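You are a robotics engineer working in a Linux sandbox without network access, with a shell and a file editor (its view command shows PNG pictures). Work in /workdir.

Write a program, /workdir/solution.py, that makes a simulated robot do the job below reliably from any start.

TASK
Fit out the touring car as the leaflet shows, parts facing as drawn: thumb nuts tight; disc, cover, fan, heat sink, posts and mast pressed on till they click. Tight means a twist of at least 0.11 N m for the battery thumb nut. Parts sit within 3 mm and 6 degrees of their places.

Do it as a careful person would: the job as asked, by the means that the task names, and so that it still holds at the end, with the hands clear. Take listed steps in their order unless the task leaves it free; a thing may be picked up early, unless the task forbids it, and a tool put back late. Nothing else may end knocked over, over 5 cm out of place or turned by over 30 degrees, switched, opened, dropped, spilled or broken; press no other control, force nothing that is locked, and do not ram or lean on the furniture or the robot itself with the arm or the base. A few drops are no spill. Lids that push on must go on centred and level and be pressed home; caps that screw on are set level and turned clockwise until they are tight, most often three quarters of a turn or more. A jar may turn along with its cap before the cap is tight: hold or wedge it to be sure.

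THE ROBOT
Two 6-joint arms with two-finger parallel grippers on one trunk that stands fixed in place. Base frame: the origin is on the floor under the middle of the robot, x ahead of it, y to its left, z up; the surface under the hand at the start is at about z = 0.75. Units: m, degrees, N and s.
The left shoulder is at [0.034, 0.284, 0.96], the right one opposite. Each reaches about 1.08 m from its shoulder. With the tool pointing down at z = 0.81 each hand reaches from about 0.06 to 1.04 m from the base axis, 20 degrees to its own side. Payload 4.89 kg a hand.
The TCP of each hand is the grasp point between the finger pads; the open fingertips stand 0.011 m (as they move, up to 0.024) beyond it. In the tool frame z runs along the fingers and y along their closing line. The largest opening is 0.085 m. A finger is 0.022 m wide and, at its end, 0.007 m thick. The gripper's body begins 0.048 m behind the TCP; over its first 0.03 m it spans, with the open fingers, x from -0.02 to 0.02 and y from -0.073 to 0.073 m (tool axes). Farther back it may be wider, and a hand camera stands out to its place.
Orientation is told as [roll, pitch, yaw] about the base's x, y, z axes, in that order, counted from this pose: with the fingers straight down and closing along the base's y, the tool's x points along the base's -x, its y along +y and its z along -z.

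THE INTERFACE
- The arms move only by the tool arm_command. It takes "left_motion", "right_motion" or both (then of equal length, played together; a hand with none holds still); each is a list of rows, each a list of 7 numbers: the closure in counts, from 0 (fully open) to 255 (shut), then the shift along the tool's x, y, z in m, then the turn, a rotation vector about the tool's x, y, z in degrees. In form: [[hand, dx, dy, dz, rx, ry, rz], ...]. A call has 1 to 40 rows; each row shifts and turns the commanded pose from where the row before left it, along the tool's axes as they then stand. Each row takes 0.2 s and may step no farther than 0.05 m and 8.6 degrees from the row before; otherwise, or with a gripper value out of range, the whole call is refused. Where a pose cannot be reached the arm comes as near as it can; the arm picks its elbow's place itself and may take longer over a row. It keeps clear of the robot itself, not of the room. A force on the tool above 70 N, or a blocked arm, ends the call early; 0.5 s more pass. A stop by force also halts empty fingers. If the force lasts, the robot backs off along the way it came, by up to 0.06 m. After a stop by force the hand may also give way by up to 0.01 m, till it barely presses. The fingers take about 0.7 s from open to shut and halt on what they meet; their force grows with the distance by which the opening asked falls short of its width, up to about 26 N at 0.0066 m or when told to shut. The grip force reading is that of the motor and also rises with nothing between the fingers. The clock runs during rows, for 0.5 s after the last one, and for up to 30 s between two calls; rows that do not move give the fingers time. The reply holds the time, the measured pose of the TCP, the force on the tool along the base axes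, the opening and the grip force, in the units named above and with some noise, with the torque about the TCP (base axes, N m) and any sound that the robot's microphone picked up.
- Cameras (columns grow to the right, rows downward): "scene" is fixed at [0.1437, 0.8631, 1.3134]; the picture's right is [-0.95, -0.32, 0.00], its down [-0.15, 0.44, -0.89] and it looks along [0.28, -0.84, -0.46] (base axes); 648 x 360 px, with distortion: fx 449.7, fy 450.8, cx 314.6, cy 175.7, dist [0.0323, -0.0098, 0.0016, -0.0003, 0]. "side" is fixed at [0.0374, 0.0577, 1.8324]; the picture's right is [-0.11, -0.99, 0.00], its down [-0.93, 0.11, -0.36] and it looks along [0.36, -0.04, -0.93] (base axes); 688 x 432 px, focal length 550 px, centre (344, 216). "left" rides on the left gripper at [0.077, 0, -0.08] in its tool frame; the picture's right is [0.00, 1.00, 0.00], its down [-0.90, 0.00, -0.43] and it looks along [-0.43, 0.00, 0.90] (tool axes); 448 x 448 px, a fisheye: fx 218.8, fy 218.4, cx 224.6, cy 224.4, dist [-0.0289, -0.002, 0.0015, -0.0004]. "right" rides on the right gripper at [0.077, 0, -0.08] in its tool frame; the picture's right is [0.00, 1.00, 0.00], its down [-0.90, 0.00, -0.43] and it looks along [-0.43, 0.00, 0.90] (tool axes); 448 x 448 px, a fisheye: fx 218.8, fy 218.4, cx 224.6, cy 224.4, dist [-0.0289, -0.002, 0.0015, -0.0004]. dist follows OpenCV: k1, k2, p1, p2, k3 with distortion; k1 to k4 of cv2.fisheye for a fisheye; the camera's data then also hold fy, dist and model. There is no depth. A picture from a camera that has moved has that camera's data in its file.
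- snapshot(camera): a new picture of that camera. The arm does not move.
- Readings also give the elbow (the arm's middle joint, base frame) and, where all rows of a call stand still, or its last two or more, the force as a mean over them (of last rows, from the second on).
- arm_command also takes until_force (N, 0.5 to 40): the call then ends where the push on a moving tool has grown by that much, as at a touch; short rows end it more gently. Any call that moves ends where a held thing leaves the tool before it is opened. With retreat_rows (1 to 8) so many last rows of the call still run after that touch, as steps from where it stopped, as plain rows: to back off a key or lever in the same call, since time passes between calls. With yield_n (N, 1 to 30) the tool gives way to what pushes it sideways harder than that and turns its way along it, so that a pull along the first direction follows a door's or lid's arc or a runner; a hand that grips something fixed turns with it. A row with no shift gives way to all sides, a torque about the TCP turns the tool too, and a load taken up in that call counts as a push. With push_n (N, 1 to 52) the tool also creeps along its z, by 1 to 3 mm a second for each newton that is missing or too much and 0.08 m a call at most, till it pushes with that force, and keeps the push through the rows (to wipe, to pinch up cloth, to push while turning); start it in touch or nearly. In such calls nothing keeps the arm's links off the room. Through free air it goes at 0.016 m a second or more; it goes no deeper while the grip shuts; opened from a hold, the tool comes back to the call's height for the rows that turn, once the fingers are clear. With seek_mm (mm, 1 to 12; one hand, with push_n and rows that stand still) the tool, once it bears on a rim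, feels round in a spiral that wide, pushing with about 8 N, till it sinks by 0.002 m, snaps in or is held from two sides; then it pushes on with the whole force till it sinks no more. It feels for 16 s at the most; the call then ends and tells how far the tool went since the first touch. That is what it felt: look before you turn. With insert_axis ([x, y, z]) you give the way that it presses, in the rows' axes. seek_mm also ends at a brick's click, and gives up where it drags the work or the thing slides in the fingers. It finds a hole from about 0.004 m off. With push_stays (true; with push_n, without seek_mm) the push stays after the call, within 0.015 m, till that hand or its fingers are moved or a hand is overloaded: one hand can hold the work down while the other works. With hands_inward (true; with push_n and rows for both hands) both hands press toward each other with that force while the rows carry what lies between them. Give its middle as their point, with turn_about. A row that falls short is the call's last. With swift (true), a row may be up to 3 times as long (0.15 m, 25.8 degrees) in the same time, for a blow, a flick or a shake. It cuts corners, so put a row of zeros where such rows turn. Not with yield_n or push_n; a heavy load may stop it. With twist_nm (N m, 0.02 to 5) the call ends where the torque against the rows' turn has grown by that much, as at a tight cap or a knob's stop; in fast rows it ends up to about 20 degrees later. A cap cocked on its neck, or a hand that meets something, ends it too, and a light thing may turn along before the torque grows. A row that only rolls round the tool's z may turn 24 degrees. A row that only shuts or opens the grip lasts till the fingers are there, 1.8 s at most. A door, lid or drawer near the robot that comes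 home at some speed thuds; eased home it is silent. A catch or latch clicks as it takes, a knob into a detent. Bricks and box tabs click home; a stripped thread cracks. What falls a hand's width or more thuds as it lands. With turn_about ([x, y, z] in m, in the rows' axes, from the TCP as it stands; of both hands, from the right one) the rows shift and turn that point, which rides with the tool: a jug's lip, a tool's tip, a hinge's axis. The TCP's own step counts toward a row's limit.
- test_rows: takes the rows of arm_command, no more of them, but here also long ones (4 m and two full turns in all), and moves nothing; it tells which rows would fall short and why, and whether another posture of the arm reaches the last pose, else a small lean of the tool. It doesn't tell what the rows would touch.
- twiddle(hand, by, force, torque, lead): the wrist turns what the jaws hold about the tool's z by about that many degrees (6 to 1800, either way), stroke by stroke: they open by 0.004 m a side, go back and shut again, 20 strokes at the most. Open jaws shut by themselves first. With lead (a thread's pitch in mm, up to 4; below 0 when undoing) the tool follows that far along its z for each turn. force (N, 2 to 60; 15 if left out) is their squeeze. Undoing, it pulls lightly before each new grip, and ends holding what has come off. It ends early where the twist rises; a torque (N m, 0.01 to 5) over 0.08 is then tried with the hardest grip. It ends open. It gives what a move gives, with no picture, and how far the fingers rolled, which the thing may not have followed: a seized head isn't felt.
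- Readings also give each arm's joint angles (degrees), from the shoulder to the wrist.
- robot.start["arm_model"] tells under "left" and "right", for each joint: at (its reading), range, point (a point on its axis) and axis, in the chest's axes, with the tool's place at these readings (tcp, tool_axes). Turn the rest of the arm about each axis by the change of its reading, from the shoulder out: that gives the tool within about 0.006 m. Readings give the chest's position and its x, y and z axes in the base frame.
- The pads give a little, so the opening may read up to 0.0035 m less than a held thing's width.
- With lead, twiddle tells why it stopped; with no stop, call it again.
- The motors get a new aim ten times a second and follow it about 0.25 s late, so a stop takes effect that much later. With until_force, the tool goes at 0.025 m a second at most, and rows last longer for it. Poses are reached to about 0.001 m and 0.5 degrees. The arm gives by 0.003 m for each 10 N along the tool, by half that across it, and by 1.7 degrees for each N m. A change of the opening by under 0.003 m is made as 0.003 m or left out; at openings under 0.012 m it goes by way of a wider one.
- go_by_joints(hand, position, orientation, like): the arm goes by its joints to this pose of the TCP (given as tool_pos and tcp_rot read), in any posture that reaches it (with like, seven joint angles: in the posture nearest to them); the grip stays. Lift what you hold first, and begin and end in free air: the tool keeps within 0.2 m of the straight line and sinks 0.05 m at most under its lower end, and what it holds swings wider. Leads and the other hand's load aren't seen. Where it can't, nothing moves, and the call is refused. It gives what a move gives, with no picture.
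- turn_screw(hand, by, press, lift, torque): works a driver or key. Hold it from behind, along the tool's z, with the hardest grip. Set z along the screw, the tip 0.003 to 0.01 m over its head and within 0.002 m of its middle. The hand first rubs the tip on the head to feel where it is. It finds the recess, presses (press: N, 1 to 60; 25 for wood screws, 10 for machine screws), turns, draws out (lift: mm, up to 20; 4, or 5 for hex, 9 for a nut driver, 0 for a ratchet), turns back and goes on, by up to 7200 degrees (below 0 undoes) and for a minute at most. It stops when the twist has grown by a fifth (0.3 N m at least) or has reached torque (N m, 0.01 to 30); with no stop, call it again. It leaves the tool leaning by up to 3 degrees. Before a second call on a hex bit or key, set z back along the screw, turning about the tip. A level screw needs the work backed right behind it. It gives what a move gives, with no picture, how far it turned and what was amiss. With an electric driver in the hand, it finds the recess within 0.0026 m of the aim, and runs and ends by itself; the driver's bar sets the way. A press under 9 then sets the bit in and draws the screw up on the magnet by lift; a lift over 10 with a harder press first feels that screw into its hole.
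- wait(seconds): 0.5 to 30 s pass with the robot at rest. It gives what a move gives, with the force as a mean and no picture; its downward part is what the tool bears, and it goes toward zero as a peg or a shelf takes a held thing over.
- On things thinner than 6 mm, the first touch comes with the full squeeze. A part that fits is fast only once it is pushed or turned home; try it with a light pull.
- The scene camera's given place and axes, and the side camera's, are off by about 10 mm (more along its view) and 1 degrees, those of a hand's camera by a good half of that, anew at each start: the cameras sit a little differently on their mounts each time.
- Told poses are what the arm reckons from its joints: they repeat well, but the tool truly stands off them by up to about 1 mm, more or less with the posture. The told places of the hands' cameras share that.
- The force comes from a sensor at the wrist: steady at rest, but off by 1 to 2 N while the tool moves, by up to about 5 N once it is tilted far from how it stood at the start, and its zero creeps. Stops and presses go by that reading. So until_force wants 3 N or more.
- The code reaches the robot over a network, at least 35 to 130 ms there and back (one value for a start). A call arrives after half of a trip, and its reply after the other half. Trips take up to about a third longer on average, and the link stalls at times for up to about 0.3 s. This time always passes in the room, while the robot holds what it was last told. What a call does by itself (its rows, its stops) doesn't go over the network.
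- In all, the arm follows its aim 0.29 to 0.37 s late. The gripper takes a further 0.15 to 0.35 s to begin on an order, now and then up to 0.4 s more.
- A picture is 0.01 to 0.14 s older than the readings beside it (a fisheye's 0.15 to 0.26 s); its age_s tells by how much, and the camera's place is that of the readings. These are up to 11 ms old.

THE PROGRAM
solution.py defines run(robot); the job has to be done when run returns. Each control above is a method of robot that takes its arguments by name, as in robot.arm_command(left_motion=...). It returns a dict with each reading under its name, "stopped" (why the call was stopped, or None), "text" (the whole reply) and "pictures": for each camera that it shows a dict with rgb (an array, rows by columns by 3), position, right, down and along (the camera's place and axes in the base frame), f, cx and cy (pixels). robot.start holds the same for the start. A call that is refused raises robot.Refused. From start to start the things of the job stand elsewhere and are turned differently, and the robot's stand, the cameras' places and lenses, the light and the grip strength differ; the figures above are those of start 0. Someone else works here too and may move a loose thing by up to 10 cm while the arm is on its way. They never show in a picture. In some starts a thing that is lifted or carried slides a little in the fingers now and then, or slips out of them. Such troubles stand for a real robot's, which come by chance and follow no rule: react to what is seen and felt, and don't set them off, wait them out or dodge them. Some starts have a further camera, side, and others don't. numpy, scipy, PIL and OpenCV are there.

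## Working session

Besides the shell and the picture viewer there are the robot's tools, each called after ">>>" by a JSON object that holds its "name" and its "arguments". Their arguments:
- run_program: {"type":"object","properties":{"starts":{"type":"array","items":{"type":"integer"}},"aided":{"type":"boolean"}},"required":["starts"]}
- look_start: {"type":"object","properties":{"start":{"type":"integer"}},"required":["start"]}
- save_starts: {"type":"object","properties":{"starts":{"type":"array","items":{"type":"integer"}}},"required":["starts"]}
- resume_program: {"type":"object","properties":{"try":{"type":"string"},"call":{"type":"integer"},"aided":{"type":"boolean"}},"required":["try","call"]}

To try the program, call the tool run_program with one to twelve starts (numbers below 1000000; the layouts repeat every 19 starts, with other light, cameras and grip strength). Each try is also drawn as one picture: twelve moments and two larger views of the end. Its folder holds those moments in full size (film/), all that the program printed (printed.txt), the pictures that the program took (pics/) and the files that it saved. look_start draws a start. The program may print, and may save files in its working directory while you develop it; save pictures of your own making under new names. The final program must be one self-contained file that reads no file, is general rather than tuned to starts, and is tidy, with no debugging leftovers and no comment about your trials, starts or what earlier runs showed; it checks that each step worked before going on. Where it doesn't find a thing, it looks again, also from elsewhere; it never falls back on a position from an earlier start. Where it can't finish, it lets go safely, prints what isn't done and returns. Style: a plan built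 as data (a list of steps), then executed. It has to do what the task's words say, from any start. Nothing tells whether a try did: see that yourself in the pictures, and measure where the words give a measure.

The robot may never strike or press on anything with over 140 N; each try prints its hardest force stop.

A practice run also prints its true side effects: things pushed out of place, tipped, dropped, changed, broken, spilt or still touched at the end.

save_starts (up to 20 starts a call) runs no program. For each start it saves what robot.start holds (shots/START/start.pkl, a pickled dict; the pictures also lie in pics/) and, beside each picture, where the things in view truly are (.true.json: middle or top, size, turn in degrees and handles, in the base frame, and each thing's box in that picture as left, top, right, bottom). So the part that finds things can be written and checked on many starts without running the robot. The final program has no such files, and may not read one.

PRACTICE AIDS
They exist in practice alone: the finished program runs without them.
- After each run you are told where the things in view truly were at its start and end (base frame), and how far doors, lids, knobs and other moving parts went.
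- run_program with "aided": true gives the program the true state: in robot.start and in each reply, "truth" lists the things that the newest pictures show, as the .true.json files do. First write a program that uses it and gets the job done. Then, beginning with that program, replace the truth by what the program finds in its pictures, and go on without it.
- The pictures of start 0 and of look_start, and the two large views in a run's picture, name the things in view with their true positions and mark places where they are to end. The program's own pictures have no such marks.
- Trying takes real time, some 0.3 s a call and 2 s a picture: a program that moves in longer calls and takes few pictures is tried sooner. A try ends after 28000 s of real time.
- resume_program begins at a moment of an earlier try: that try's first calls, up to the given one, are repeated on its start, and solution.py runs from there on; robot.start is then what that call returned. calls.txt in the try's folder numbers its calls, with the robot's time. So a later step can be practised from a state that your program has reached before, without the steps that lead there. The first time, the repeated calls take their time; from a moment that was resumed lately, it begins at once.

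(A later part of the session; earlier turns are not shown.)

View /workdir/tmp/a.png

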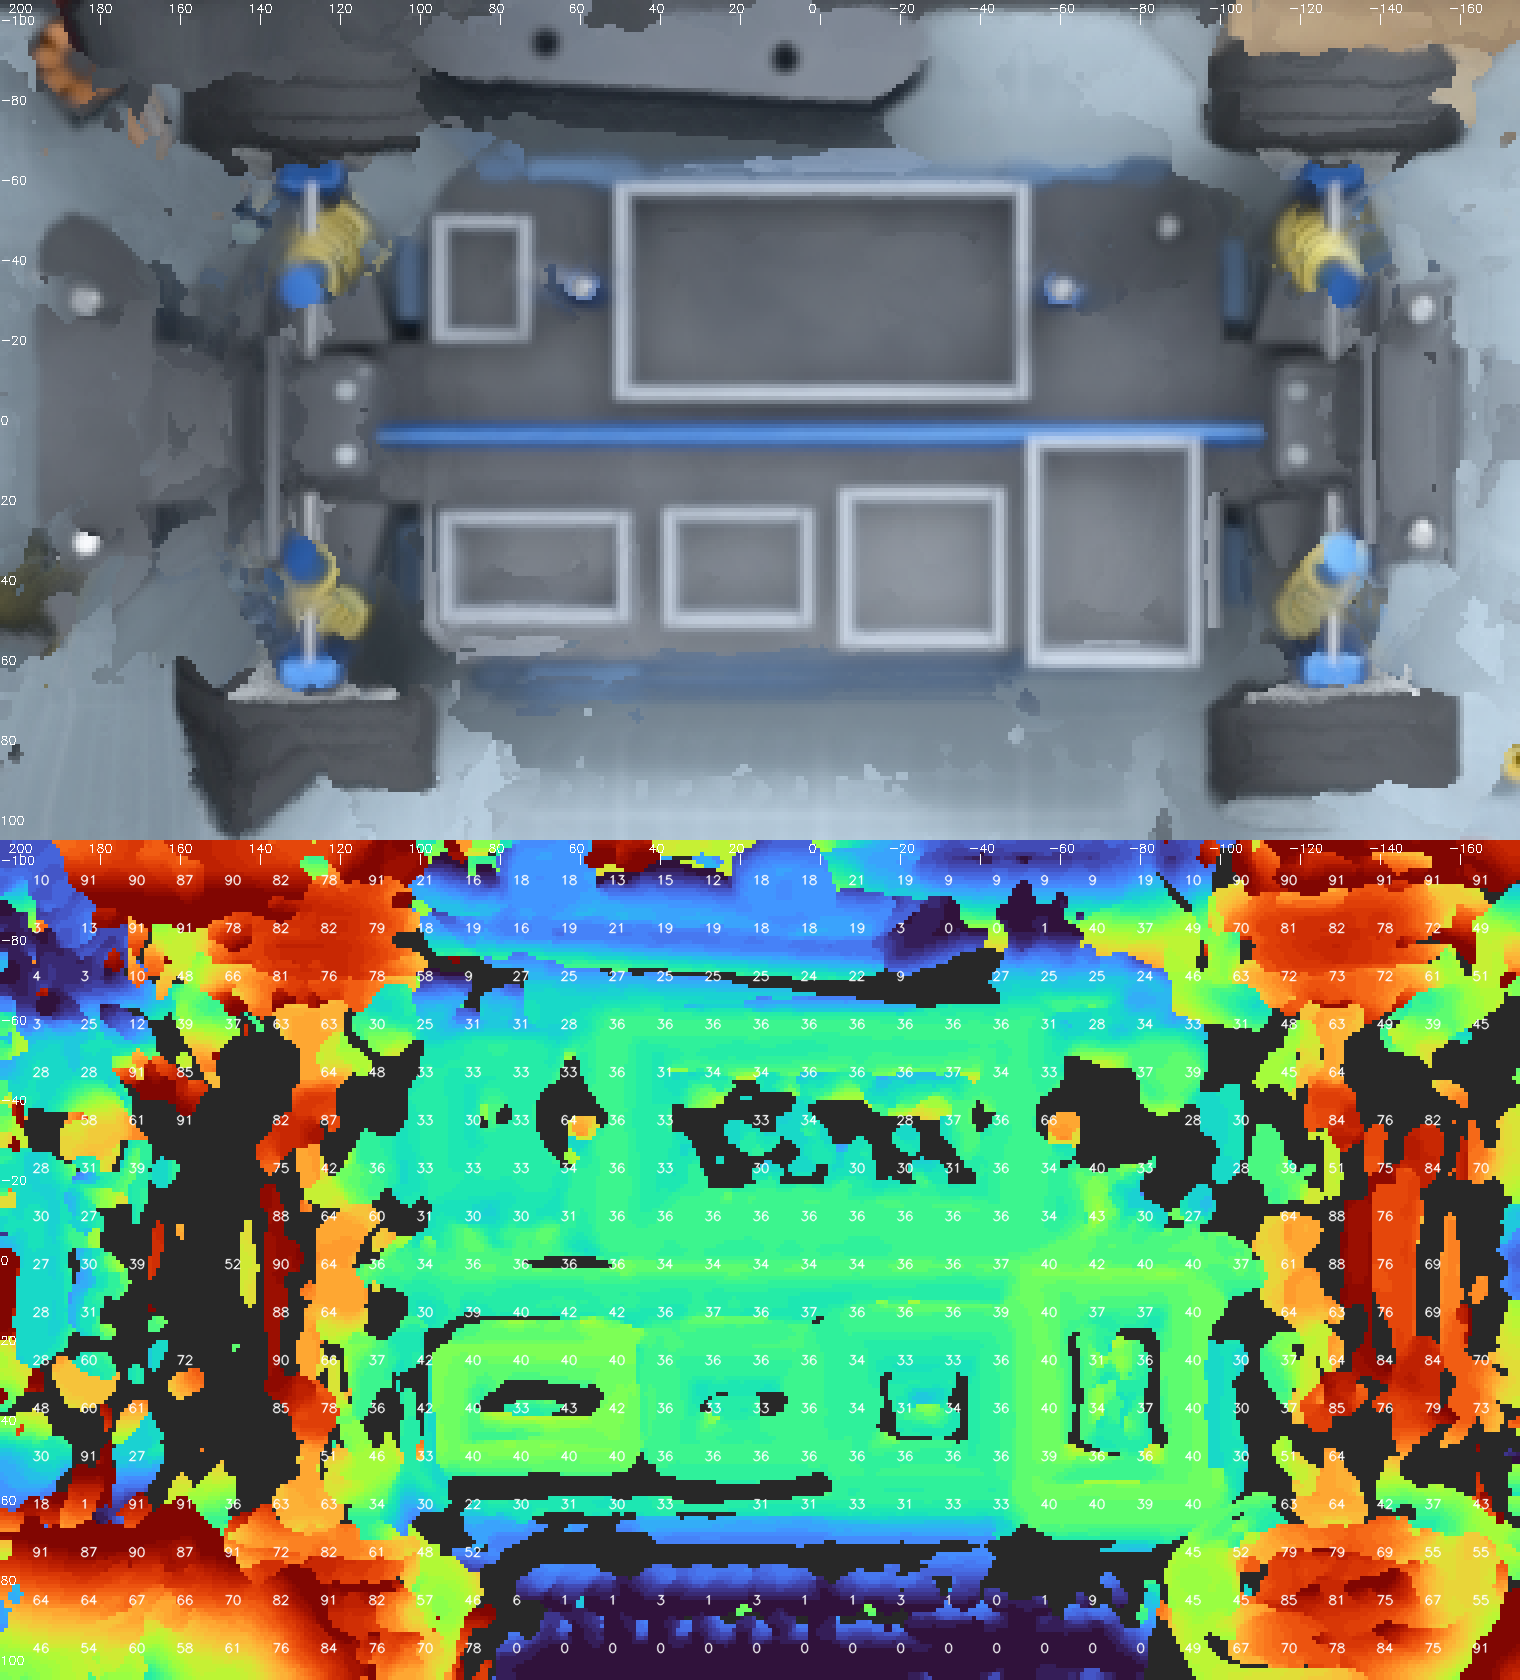

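```bash
cd /workdir; ls -la . src dev tmp runs; cat build.py; cat py
```

```text
.:
total 56
drwxr-xr-x  9 agent agent 4096 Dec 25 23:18 .
drwxr-xr-x 22 root  root  4096 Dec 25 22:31 ..
-rw-r--r--  1 agent agent  318 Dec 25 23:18 build.py
drwxr-xr-x  2 agent agent 4096 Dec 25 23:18 dev
drwxr-xr-x  2 agent agent 4096 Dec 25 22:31 pics
-rwxr-xr-x  1 agent agent  133 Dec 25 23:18 py
drwxr-xr-x  9 agent agent 4096 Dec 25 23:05 runs
drwxr-xr-x 21 agent agent 4096 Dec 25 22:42 shots
-rw-r--r--  1 agent agent 5119 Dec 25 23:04 solution.py
drwxr-xr-x  2 agent agent 4096 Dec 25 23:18 src
drwxr-xr-x  3 agent agent 4096 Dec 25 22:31 start0
drwxr-xr-x  2 agent agent 4096 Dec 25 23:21 tmp

dev:
total 52
drwxr-xr-x 2 agent agent  4096 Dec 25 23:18 .
drwxr-xr-x 9 agent agent  4096 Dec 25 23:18 ..
-rw-r--r-- 1 agent agent  1419 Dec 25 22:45 base0.py
-rw-r--r-- 1 agent agent  3132 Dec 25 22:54 base1.py
-rw-r--r-- 1 agent agent  3082 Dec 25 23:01 calib_sift.py
-rw-r--r-- 1 agent agent   964 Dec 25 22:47 camlib.py
-rw-r--r-- 1 agent agent   995 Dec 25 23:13 data.py
-rw-r--r-- 1 agent agent 17127 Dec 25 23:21 lib.py
-rw-r--r-- 1 agent agent  4009 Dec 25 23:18 tools.py

runs:
total 36
drwxr-xr-x 9 agent agent 4096 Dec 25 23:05 .
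drwxr-xr-x 9 agent agent 4096 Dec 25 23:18 ..
drwxr-xr-x 3 agent agent 4096 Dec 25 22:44 002_start5
drwxr-xr-x 4 agent agent 4096 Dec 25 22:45 003_start0
drwxr-xr-x 4 agent agent 4096 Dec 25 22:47 004_start0
drwxr-xr-x 4 agent agent 4096 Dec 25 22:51 005_start0
drwxr-xr-x 4 agent agent 4096 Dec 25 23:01 006_start0
drwxr-xr-x 4 agent agent 4096 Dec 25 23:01 006_start11
drwxr-xr-x 4 agent agent 4096 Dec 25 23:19 007_start0

src:
total 32
drwxr-xr-x 2 agent agent 4096 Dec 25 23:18 .
drwxr-xr-x 9 agent agent 4096 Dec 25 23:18 ..
-rw-r--r-- 1 agent agent 8376 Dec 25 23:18 10_geometry.py
-rw-r--r-- 1 agent agent 8753 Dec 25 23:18 30_vision.py

tmp:
total 17180
drwxr-xr-x 2 agent agent    4096 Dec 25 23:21 .
drwxr-xr-x 9 agent agent    4096 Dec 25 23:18 ..
-rw-r--r-- 1 agent agent 1254552 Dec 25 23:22 a.png
-rw-r--r-- 1 agent agent 1153539 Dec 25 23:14 b.png
-rw-r--r-- 1 agent agent    1970 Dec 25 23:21 car.pkl
-rw-r--r-- 1 agent agent    3722 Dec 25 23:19 fit1.py
-rw-r--r-- 1 agent agent    1356 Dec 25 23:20 fit2.py
-rw-r--r-- 1 agent agent    2568 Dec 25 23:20 fit3.py
-rw-r--r-- 1 agent agent    1842 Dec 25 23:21 hm.py
-rw-r--r-- 1 agent agent     732 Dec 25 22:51 leaf.py
-rw-r--r-- 1 agent agent     964 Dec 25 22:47 plane.py
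-rw-r--r-- 1 agent agent 1303406 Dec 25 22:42 s0_left.png
-rw-r--r-- 1 agent agent 1348489 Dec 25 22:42 s0_right.png
-rw-r--r-- 1 agent agent 1529017 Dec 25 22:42 s0_scene.png
-rw-r--r-- 1 agent agent 1992271 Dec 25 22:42 s0_side.png
-rw-r--r-- 1 agent agent 3069064 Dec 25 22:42 sides0.png
-rw-r--r-- 1 agent agent 3021601 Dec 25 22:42 sides1.png
-rw-r--r-- 1 agent agent 2858281 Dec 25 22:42 sides2.png
-rw-r--r-- 1 agent agent    1856 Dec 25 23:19 t.py
import glob,sys
src=''.join(open(f).read() for f in sorted(glob.glob('/workdir/src/*.py'))).rstrip()+'\n'
open('/workdir/dev/lib.py','w').write(src)
if len(sys.argv)>1:
    extra='' if sys.argv[1]=='final' else '\n\n'+''.join(open(f).read() for f in sys.argv[1:])
    open('/workdir/solution.py','w').write(src+extra)
#!/bin/bash
cd /workdir; python3 build.py; OPENBLAS_NUM_THREADS=1 PYTHONPATH=$PYTHONPATH:/workdir/dev:/workdir/tmp exec python3 "$@"
```

```bash
cd /workdir; cat src/10_geometry.py; cat src/30_vision.py
```

```text
"""Fit out the touring car as its leaflet shows.

Every part, the car and the hand are modelled as unions of convex prisms. The hand cameras find
the models in the room, a planner picks grips that clear the surroundings, and each part is
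seated by touch and then checked by eye. Lengths are in millimetres, angles in degrees and poses
are 4 x 4 matrices.
"""
from dataclasses import dataclass, field
from functools import cached_property, lru_cache
from itertools import product

import cv2
import numpy as np
from scipy.spatial.transform import Rotation

cv2.setNumThreads(1)

# ---------------------------------------------------------------------------------------------
# Poses and solids
# ---------------------------------------------------------------------------------------------

X, Y, Z = np.eye(3)
SAME = np.eye(4)


def pose_of(rotation, position):
    pose = np.eye(4)
    pose[:3, :3], pose[:3, 3] = rotation, position
    return pose


def shift(x=0.0, y=0.0, z=0.0):
    return pose_of(np.eye(3), (x, y, z))


def turn(axis, degrees=1.0):
    return pose_of(cv2.Rodrigues(np.radians(degrees) * np.asarray(axis, float))[0], 0)


def inverse(pose):
    return pose_of(pose[:3, :3].T, -pose[:3, 3] @ pose[:3, :3])


def moved(pose, points):
    return points @ pose[:3, :3].T + pose[:3, 3]


def placed(pose, position):
    return pose_of(pose[:3, :3], position)


def rotation_vector(pose):
    return Rotation.from_matrix(pose[:3, :3]).as_rotvec(degrees=True)


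def angle_between(a, b):
    cosine = ((a[:3, :3] * b[:3, :3]).sum() - 1) / 2
    return float(np.degrees(np.arccos(np.clip(cosine, -1, 1))))


def length(vectors):
    return np.sqrt(np.square(vectors).sum(-1))


def unit(vectors):
    return vectors / (length(vectors)[..., None] + 1e-12)


def spread(count):
    """The middles of so many equal pieces of the range from 0 to 1."""
    count = max(1, int(round(count)))
    return (np.arange(count) + 0.5) / count


@dataclass
class Prism:
    """A convex, anticlockwise outline drawn out along the z axis of a frame."""
    paint: str
    outline: np.ndarray
    span: tuple
    frame: np.ndarray

    @cached_property
    def corners(self):
        rings = [np.c_[self.outline, np.full(len(self.outline), z)] for z in self.span]
        return moved(self.frame, np.array(rings))

    @cached_property
    def normals(self):
        sides = unit(np.roll(self.outline, -1, 0) - self.outline)
        local = np.vstack([np.c_[sides[:, 1], -sides[:, 0], 0 * sides[:, 0]], -Z, Z])
        return local @ self.frame[:3, :3].T

    @cached_property
    def offsets(self):
        low, high = self.corners
        return (self.normals * np.vstack([low, low[0], high[0]])).sum(1)

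    def edges(self):
        """Each edge as its two ends and the normals of its two faces."""
        (low, high), normals, count = self.corners, self.normals, len(self.outline)
        for i in range(count):
            yield low[i], high[i], normals[i], normals[(i - 1) % count]
            yield low[i], low[(i + 1) % count], normals[i], normals[-2]
            yield high[i], high[(i + 1) % count], normals[i], normals[-1]

    def skin(self, step):
        """Points on the faces about a step apart, as rows of place, normal and area."""
        (low, high), rows = self.corners, []
        rise = high[0] - low[0]
        for a, b, normal in zip(low, np.roll(low, -1, 0), self.normals):
            shares = list(product(spread(length(b - a) / step), spread(length(rise) / step)))
            area = length(b - a) * length(rise) / len(shares)
            rows += [[*(a + u * (b - a) + v * rise), *normal, area] for u, v in shares]
        least, size = self.outline.min(0), np.ptp(self.outline, axis=0)
        grid = least + size * np.array(list(product(*map(spread, size / step))))
        area = size.prod() / len(grid)
        for z, normal in zip(self.span, self.normals[-2:]):
            points = moved(self.frame, np.c_[grid, np.full(len(grid), z)])
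            inside = (points @ self.normals[:-2].T <= self.offsets[:-2] + 1e-6).all(1)
            rows += [[*point, *normal, area] for point in points[inside]]
        return np.array(rows)


def extent(size):
    """A pair of bounds as it stands, or a size centred on zero."""
    return tuple(sorted(size)) if np.ndim(size) else (-size / 2, size / 2)


def slab(paint, outline, z, frame=SAME):
    return Prism(paint, np.array(outline, float), extent(z), frame)


def box(paint, x, y, z, frame=SAME):
    (x0, x1), (y0, y1) = extent(x), extent(y)
    return slab(paint, [(x0, y0), (x1, y0), (x1, y1), (x0, y1)], z, frame)


def arc(x, y, radius, start, end, count):
    angles = np.radians(start + (end - start) * spread(count))
    radius *= 1 + np.radians((end - start) / count) ** 2 / 12
    return list(np.c_[x + radius * np.cos(angles), y + radius * np.sin(angles)])


def rod(paint, diameter, z, frame=SAME):
    return slab(paint, arc(0, 0, diameter / 2, 0, 360, 12 if diameter < 10 else 20), z, frame)


class Solid:
    """A union of prisms, with what is needed to draw it, fit it and keep clear of it."""

    def __init__(self, prisms, step=1.5):
        self.prisms, self.step = prisms, step
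        self.normals = np.vstack([p.normals for p in prisms])
        self.offsets = np.concatenate([p.offsets for p in prisms])
        self.sizes = np.array([len(p.offsets) for p in prisms])
        self.paints = np.array([p.paint for p in prisms])
        corners = [p.corners.reshape(-1, 3) for p in prisms]
        self.middles = np.array([c.mean(0) for c in corners])
        self.radii = np.array([length(c - c.mean(0)).max() for c in corners])
        self.corners = np.vstack(corners)
        self.radius = length(self.corners).max()

    def clearance(self, points):
        """How far the points are outside the solid, at least; below zero inside."""
        gaps = points @ self.normals.T - self.offsets
        return np.maximum.reduceat(gaps, np.cumsum(self.sizes) - self.sizes, -1).min(-1)

    def cast(self, origin, rays):
        """Where unit rays from one origin first meet the solid: distance, prism and normal."""
        count = len(rays)
        axis, towards = unit(rays.sum(0)), self.middles - origin
        cone = np.arccos(np.clip((rays @ axis).min(initial=1), -1, 1))
        widths = np.arcsin(np.minimum(self.radii / length(towards), 1))
        near = np.arccos(np.clip(unit(towards) @ axis, -1, 1)) < cone + widths
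        near |= length(towards) < self.radii
        if not count or not near.any():
            return np.full(count, np.inf), np.zeros(count, int), np.zeros((count, 3))
        faces, sizes = np.repeat(near, self.sizes), self.sizes[near]
        normals, starts = self.normals[faces], np.cumsum(sizes) - sizes
        slopes = (normals @ rays.T + 1e-9).astype(np.float32)
        depths = (self.offsets[faces] - normals @ origin).astype(np.float32)[:, None] / slopes
        entries = np.where(slopes < 0, depths, -np.inf)
        enter = np.maximum.reduceat(entries, starts)
        leave = np.minimum.reduceat(np.where(slopes > 0, depths, np.inf), starts)
        enter[(enter > leave) | (enter < 0)] = np.inf
        distance = enter.min(0)
        return distance, np.flatnonzero(near)[enter.argmin(0)], normals[(entries == distance).argmax(0)]

    @cached_property
    def edges(self):
        """Points on the edges, as rows of place, direction and the normals of both faces."""
        rows = np.array([[*(a + share * (b - a)), *unit(b - a), *first, *second]
                         for prism in self.prisms for a, b, first, second in prism.edges()
                         if length(b - a) > 0.6 for share in spread(length(b - a) / self.step)])
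        return rows[self.outermost(rows[:, :3], -0.3)]

    def outermost(self, points, least):
        pieces = np.array_split(points, 1 + len(points) // 1000)
        return np.concatenate([self.clearance(piece) > least for piece in pieces])

    @lru_cache(maxsize=None)
    def skin(self, step):
        """The outer surface, as rows of place, normal and area, and the paint of each row."""
        pieces = [prism.skin(step) for prism in self.prisms]
        rows, paints = np.vstack(pieces), np.repeat(self.paints, [len(p) for p in pieces])
        outer = self.outermost(rows[:, :3] + 0.02 * rows[:, 3:6], 0) & (rows[:, 6] > 0.05 * step ** 2)
        return rows[outer], paints[outer]


# ---------------------------------------------------------------------------------------------
# Pictures and edge fitting
# ---------------------------------------------------------------------------------------------

CAMERA_MOUNT = pose_of([[0, -0.9026, -0.4305], [1, 0, 0], [0, -0.4305, 0.9026]], (76.9, 0, -78.8))
FIELD_OF_VIEW = 0.985


class View:
    """A picture from a hand's fisheye camera, with the pose and opening of that hand."""

    def __init__(self, picture, side, position, opening, mount):
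        axes = np.stack([picture["right"], picture["down"], picture["along"]], 1)
        self.tool = pose_of(Rotation.from_matrix(axes @ CAMERA_MOUNT[:3, :3].T).as_matrix(), position)
        self.side, self.opening, self.mount = side, opening, mount
        self.rgb = np.ascontiguousarray(picture["rgb"])
        self.focal = np.array([picture["f"], picture["fy"]])
        self.centre = np.array([picture["cx"], picture["cy"]])
        self.bend = np.asarray(picture["dist"], float)

    @property
    def camera(self):
        return self.tool @ self.mount

    @property
    def eye(self):
        return self.camera[:3, 3]

    def stretch(self, angle):
        square, k = angle * angle, self.bend
        return 1 + square * (k[0] + square * (k[1] + square * (k[2] + square * k[3])))

    def project(self, points):
        local = moved(inverse(self.camera), points)
        radius = length(local[..., :2]) + 1e-9
        angle = np.minimum(np.arctan2(radius, local[..., 2]), 1.5)
        return self.centre + self.focal * local[..., :2] * (angle * self.stretch(angle) / radius)[..., None]

    def rays(self, pixels):
        flat = (pixels - self.centre) / self.focal
        angle = radius = length(flat) + 1e-9
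        for _ in range(4):
            angle = radius / self.stretch(angle)
        return np.c_[flat * (np.sin(angle) / radius)[:, None], np.cos(angle)] @ self.camera[:3, :3].T

    def slopes(self, points):
        """How far each point's pixel moves for a millimetre along x, y and z: (..., 3, 2)."""
        points = points[..., None, :]
        return (self.project(points + 0.1 * np.eye(3)) - self.project(points - 0.1 * np.eye(3))) / 0.2

    def covers(self, pixels, margin=0.0):
        return length((pixels - self.centre) / self.focal) < FIELD_OF_VIEW - margin

    def hidden(self, points, screens):
        """Which points lie behind one of the screens, given as solids with their poses."""
        rays, depths = unit(points - self.eye), length(points - self.eye)
        hidden = np.zeros(len(points), bool)
        for solid, pose in screens:
            hidden |= solid.cast(moved(inverse(pose), self.eye), rays @ pose[:3, :3])[0] < depths - 1
        return hidden

    def sample(self, pixels, image=None):
        flat = pixels.astype(np.float32).reshape(len(pixels), -1, 2)
        image = self.rgb.astype(np.float32) if image is None else image
        values = cv2.remap(image, flat, None, cv2.INTER_LINEAR, borderMode=cv2.BORDER_REPLICATE)
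        return values.reshape(pixels.shape[:-1] + image.shape[2:])


class Contour:
    """The edges of a solid that a view should show, and the picture's contrast across them."""

    STEP = 0.5

    def __init__(self, view, solid, pose, screens=(), reach=5.0):
        eye, rows = moved(inverse(pose), view.eye), solid.edges
        sight = unit(rows[:, :3] - eye)
        first, second = (sight * rows[:, 6:9]).sum(1) < 0, (sight * rows[:, 9:]).sum(1) < 0
        sharp = (rows[:, 6:9] * rows[:, 9:]).sum(1) < 0.8
        drawn = (first != second) | (sharp & first)
        drawn &= view.covers(view.project(moved(pose, rows[:, :3])), 0.03)
        rows, sight = rows[drawn], sight[drawn]

        depth = length(rows[:, :3] - eye)
        across = np.cross(sight, rows[:, 3:6])
        probes = [solid.cast(eye, unit(sight + sign * 0.002 * unit(across))) for sign in (1, -1)]
        (left, left_prism, left_normal), (right, right_prism, right_normal) = probes
        paints = [np.where(np.isfinite(left), solid.paints[left_prism], ""),
                  np.where(np.isfinite(right), solid.paints[right_prism], "")]
        plain = paints[0] == paints[1]
        flush = plain & ((left_normal * right_normal).sum(1) > 0.8)
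        keep = (np.abs(np.minimum(left, right) - depth) < 1 + 0.012 * depth) & ~flush
        keep &= length(across) > 0.3
        keep[keep] = ~view.hidden(moved(pose, rows[keep, :3]), screens)

        self.view, self.local, self.plain = view, rows[keep, :3], plain[keep]
        self.paints = paints[0][keep], paints[1][keep]
        self.points = moved(pose, self.local)
        self.pixels, slopes = view.project(self.points), view.slopes(self.points)
        along = np.einsum("nk,nkj->nj", rows[keep, 3:6] @ pose[:3, :3].T, slopes)
        self.share = np.minimum(length(along) * solid.step / 3, 1) * np.where(self.plain, 0.4, 1)
        self.along = unit(along)
        self.normal = self.along[:, ::-1] * (1, -1)
        self.pull = np.einsum("nkj,nj->nk", slopes, self.normal)
        self.find_steps(reach)

    def find_steps(self, reach):
        """Look along each edge's normal for steps in colour: their offsets and strengths."""
        offsets = np.arange(-reach - 2 * self.STEP, reach + 2.1 * self.STEP, self.STEP)
        if not len(self.pixels):
            self.offsets = self.strengths = np.zeros((0, len(offsets) - 4))
            return
        lines = self.pixels[:, None] + offsets[:, None] * self.normal[:, None]
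        colours = self.view.sample(lines[:, None] + np.array([-1.2, 0, 1.2])[:, None, None]
                                   * self.along[:, None, None]).mean(1)
        contrast = length(colours[:, 2:] - colours[:, :-2])
        before, peak, after = contrast[:, :-2], contrast[:, 1:-1], contrast[:, 2:]
        bend = np.minimum(before + after - 2 * peak, -1e-6)
        self.offsets = offsets[2:-2] + self.STEP * np.clip((before - after) / (2 * bend), -0.5, 0.5)
        relative = peak / (6 + 0.06 * colours[:, 2:-2].mean(2))
        self.strengths = np.where((peak >= before) & (peak > after), relative ** 2 / (1 + relative ** 2), 0)
        self.strengths *= np.sqrt(peak / (peak.max(1, keepdims=True) + 1e-6))

    def match(self, travel, spread_px):
        """The offset of the likeliest step from each edge once that has travelled, and its weight."""
        misses = self.offsets - travel[:, None]
        weights = self.strengths * np.exp(-0.5 * np.square(misses / spread_px))
        rows, best = np.arange(len(misses)), weights.argmax(1)
        return misses[rows, best], weights[rows, best] * self.share

    def support(self):
        """How much of the contour lies on steps in the picture, and how much there is of it."""
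        return self.match(np.zeros(len(self.pixels)), 0.8)[1].sum(), self.share.sum()


def solve_steps(contours, jacobians, stiffness, pull, spreads):
    """The change of some unknowns that lays contours on the steps, against a linear prior."""
    change = np.zeros(len(stiffness))
    for spread_px in spreads:
        matrix, vector = stiffness.copy(), pull - stiffness @ change
        for contour, jacobian in zip(contours, jacobians):
            misses, weights = contour.match(jacobian @ change, spread_px)
            weighted = jacobian.T * weights / (0.4 + 0.3 * spread_px) ** 2
            matrix += weighted @ jacobian
            vector += weighted @ misses
        change = change + np.linalg.solve(matrix + 1e-3 * np.eye(len(change)), vector)
    return change, matrix


def twist_jacobian(contour, frame):
    """Pixels across each edge for a shift (mm) along and a turn (degrees) about a frame's axes."""
    pull, arms = contour.pull @ frame[:3, :3], moved(inverse(frame), contour.points)
    return np.c_[pull, np.radians(np.cross(arms, pull))]


def twisted(pose, twist):
    return pose @ shift(*twist[:3]) @ turn(twist[3:])


def twist_between(a, b):
    relative = inverse(a) @ b
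    return np.r_[relative[:3, 3], rotation_vector(relative)]


def refine(solid, pose, views, screens, spreads=(3.0, 1.5, 0.8), doubt=(10,) * 3 + (30,) * 3, axes=None):
    """Fit a pose to the edges in the views; doubt bounds its change along the axes of a frame."""
    axes = placed(pose if axes is None else axes, pose[:3, 3])
    stiffness, frame, held = np.diag(1 / np.square(doubt)), axes, inverse(axes) @ pose
    for spread_px in spreads:
        contours = [Contour(view, solid, frame @ held, screens(view), 2 * spread_px + 1) for view in views]
        change, _ = solve_steps(contours, [twist_jacobian(c, frame) for c in contours], stiffness,
                                stiffness @ twist_between(frame, axes), spread_px * np.array([1, 0.8, 0.7, 0.7]))
        frame = twisted(frame, change)
    return frame @ held
```

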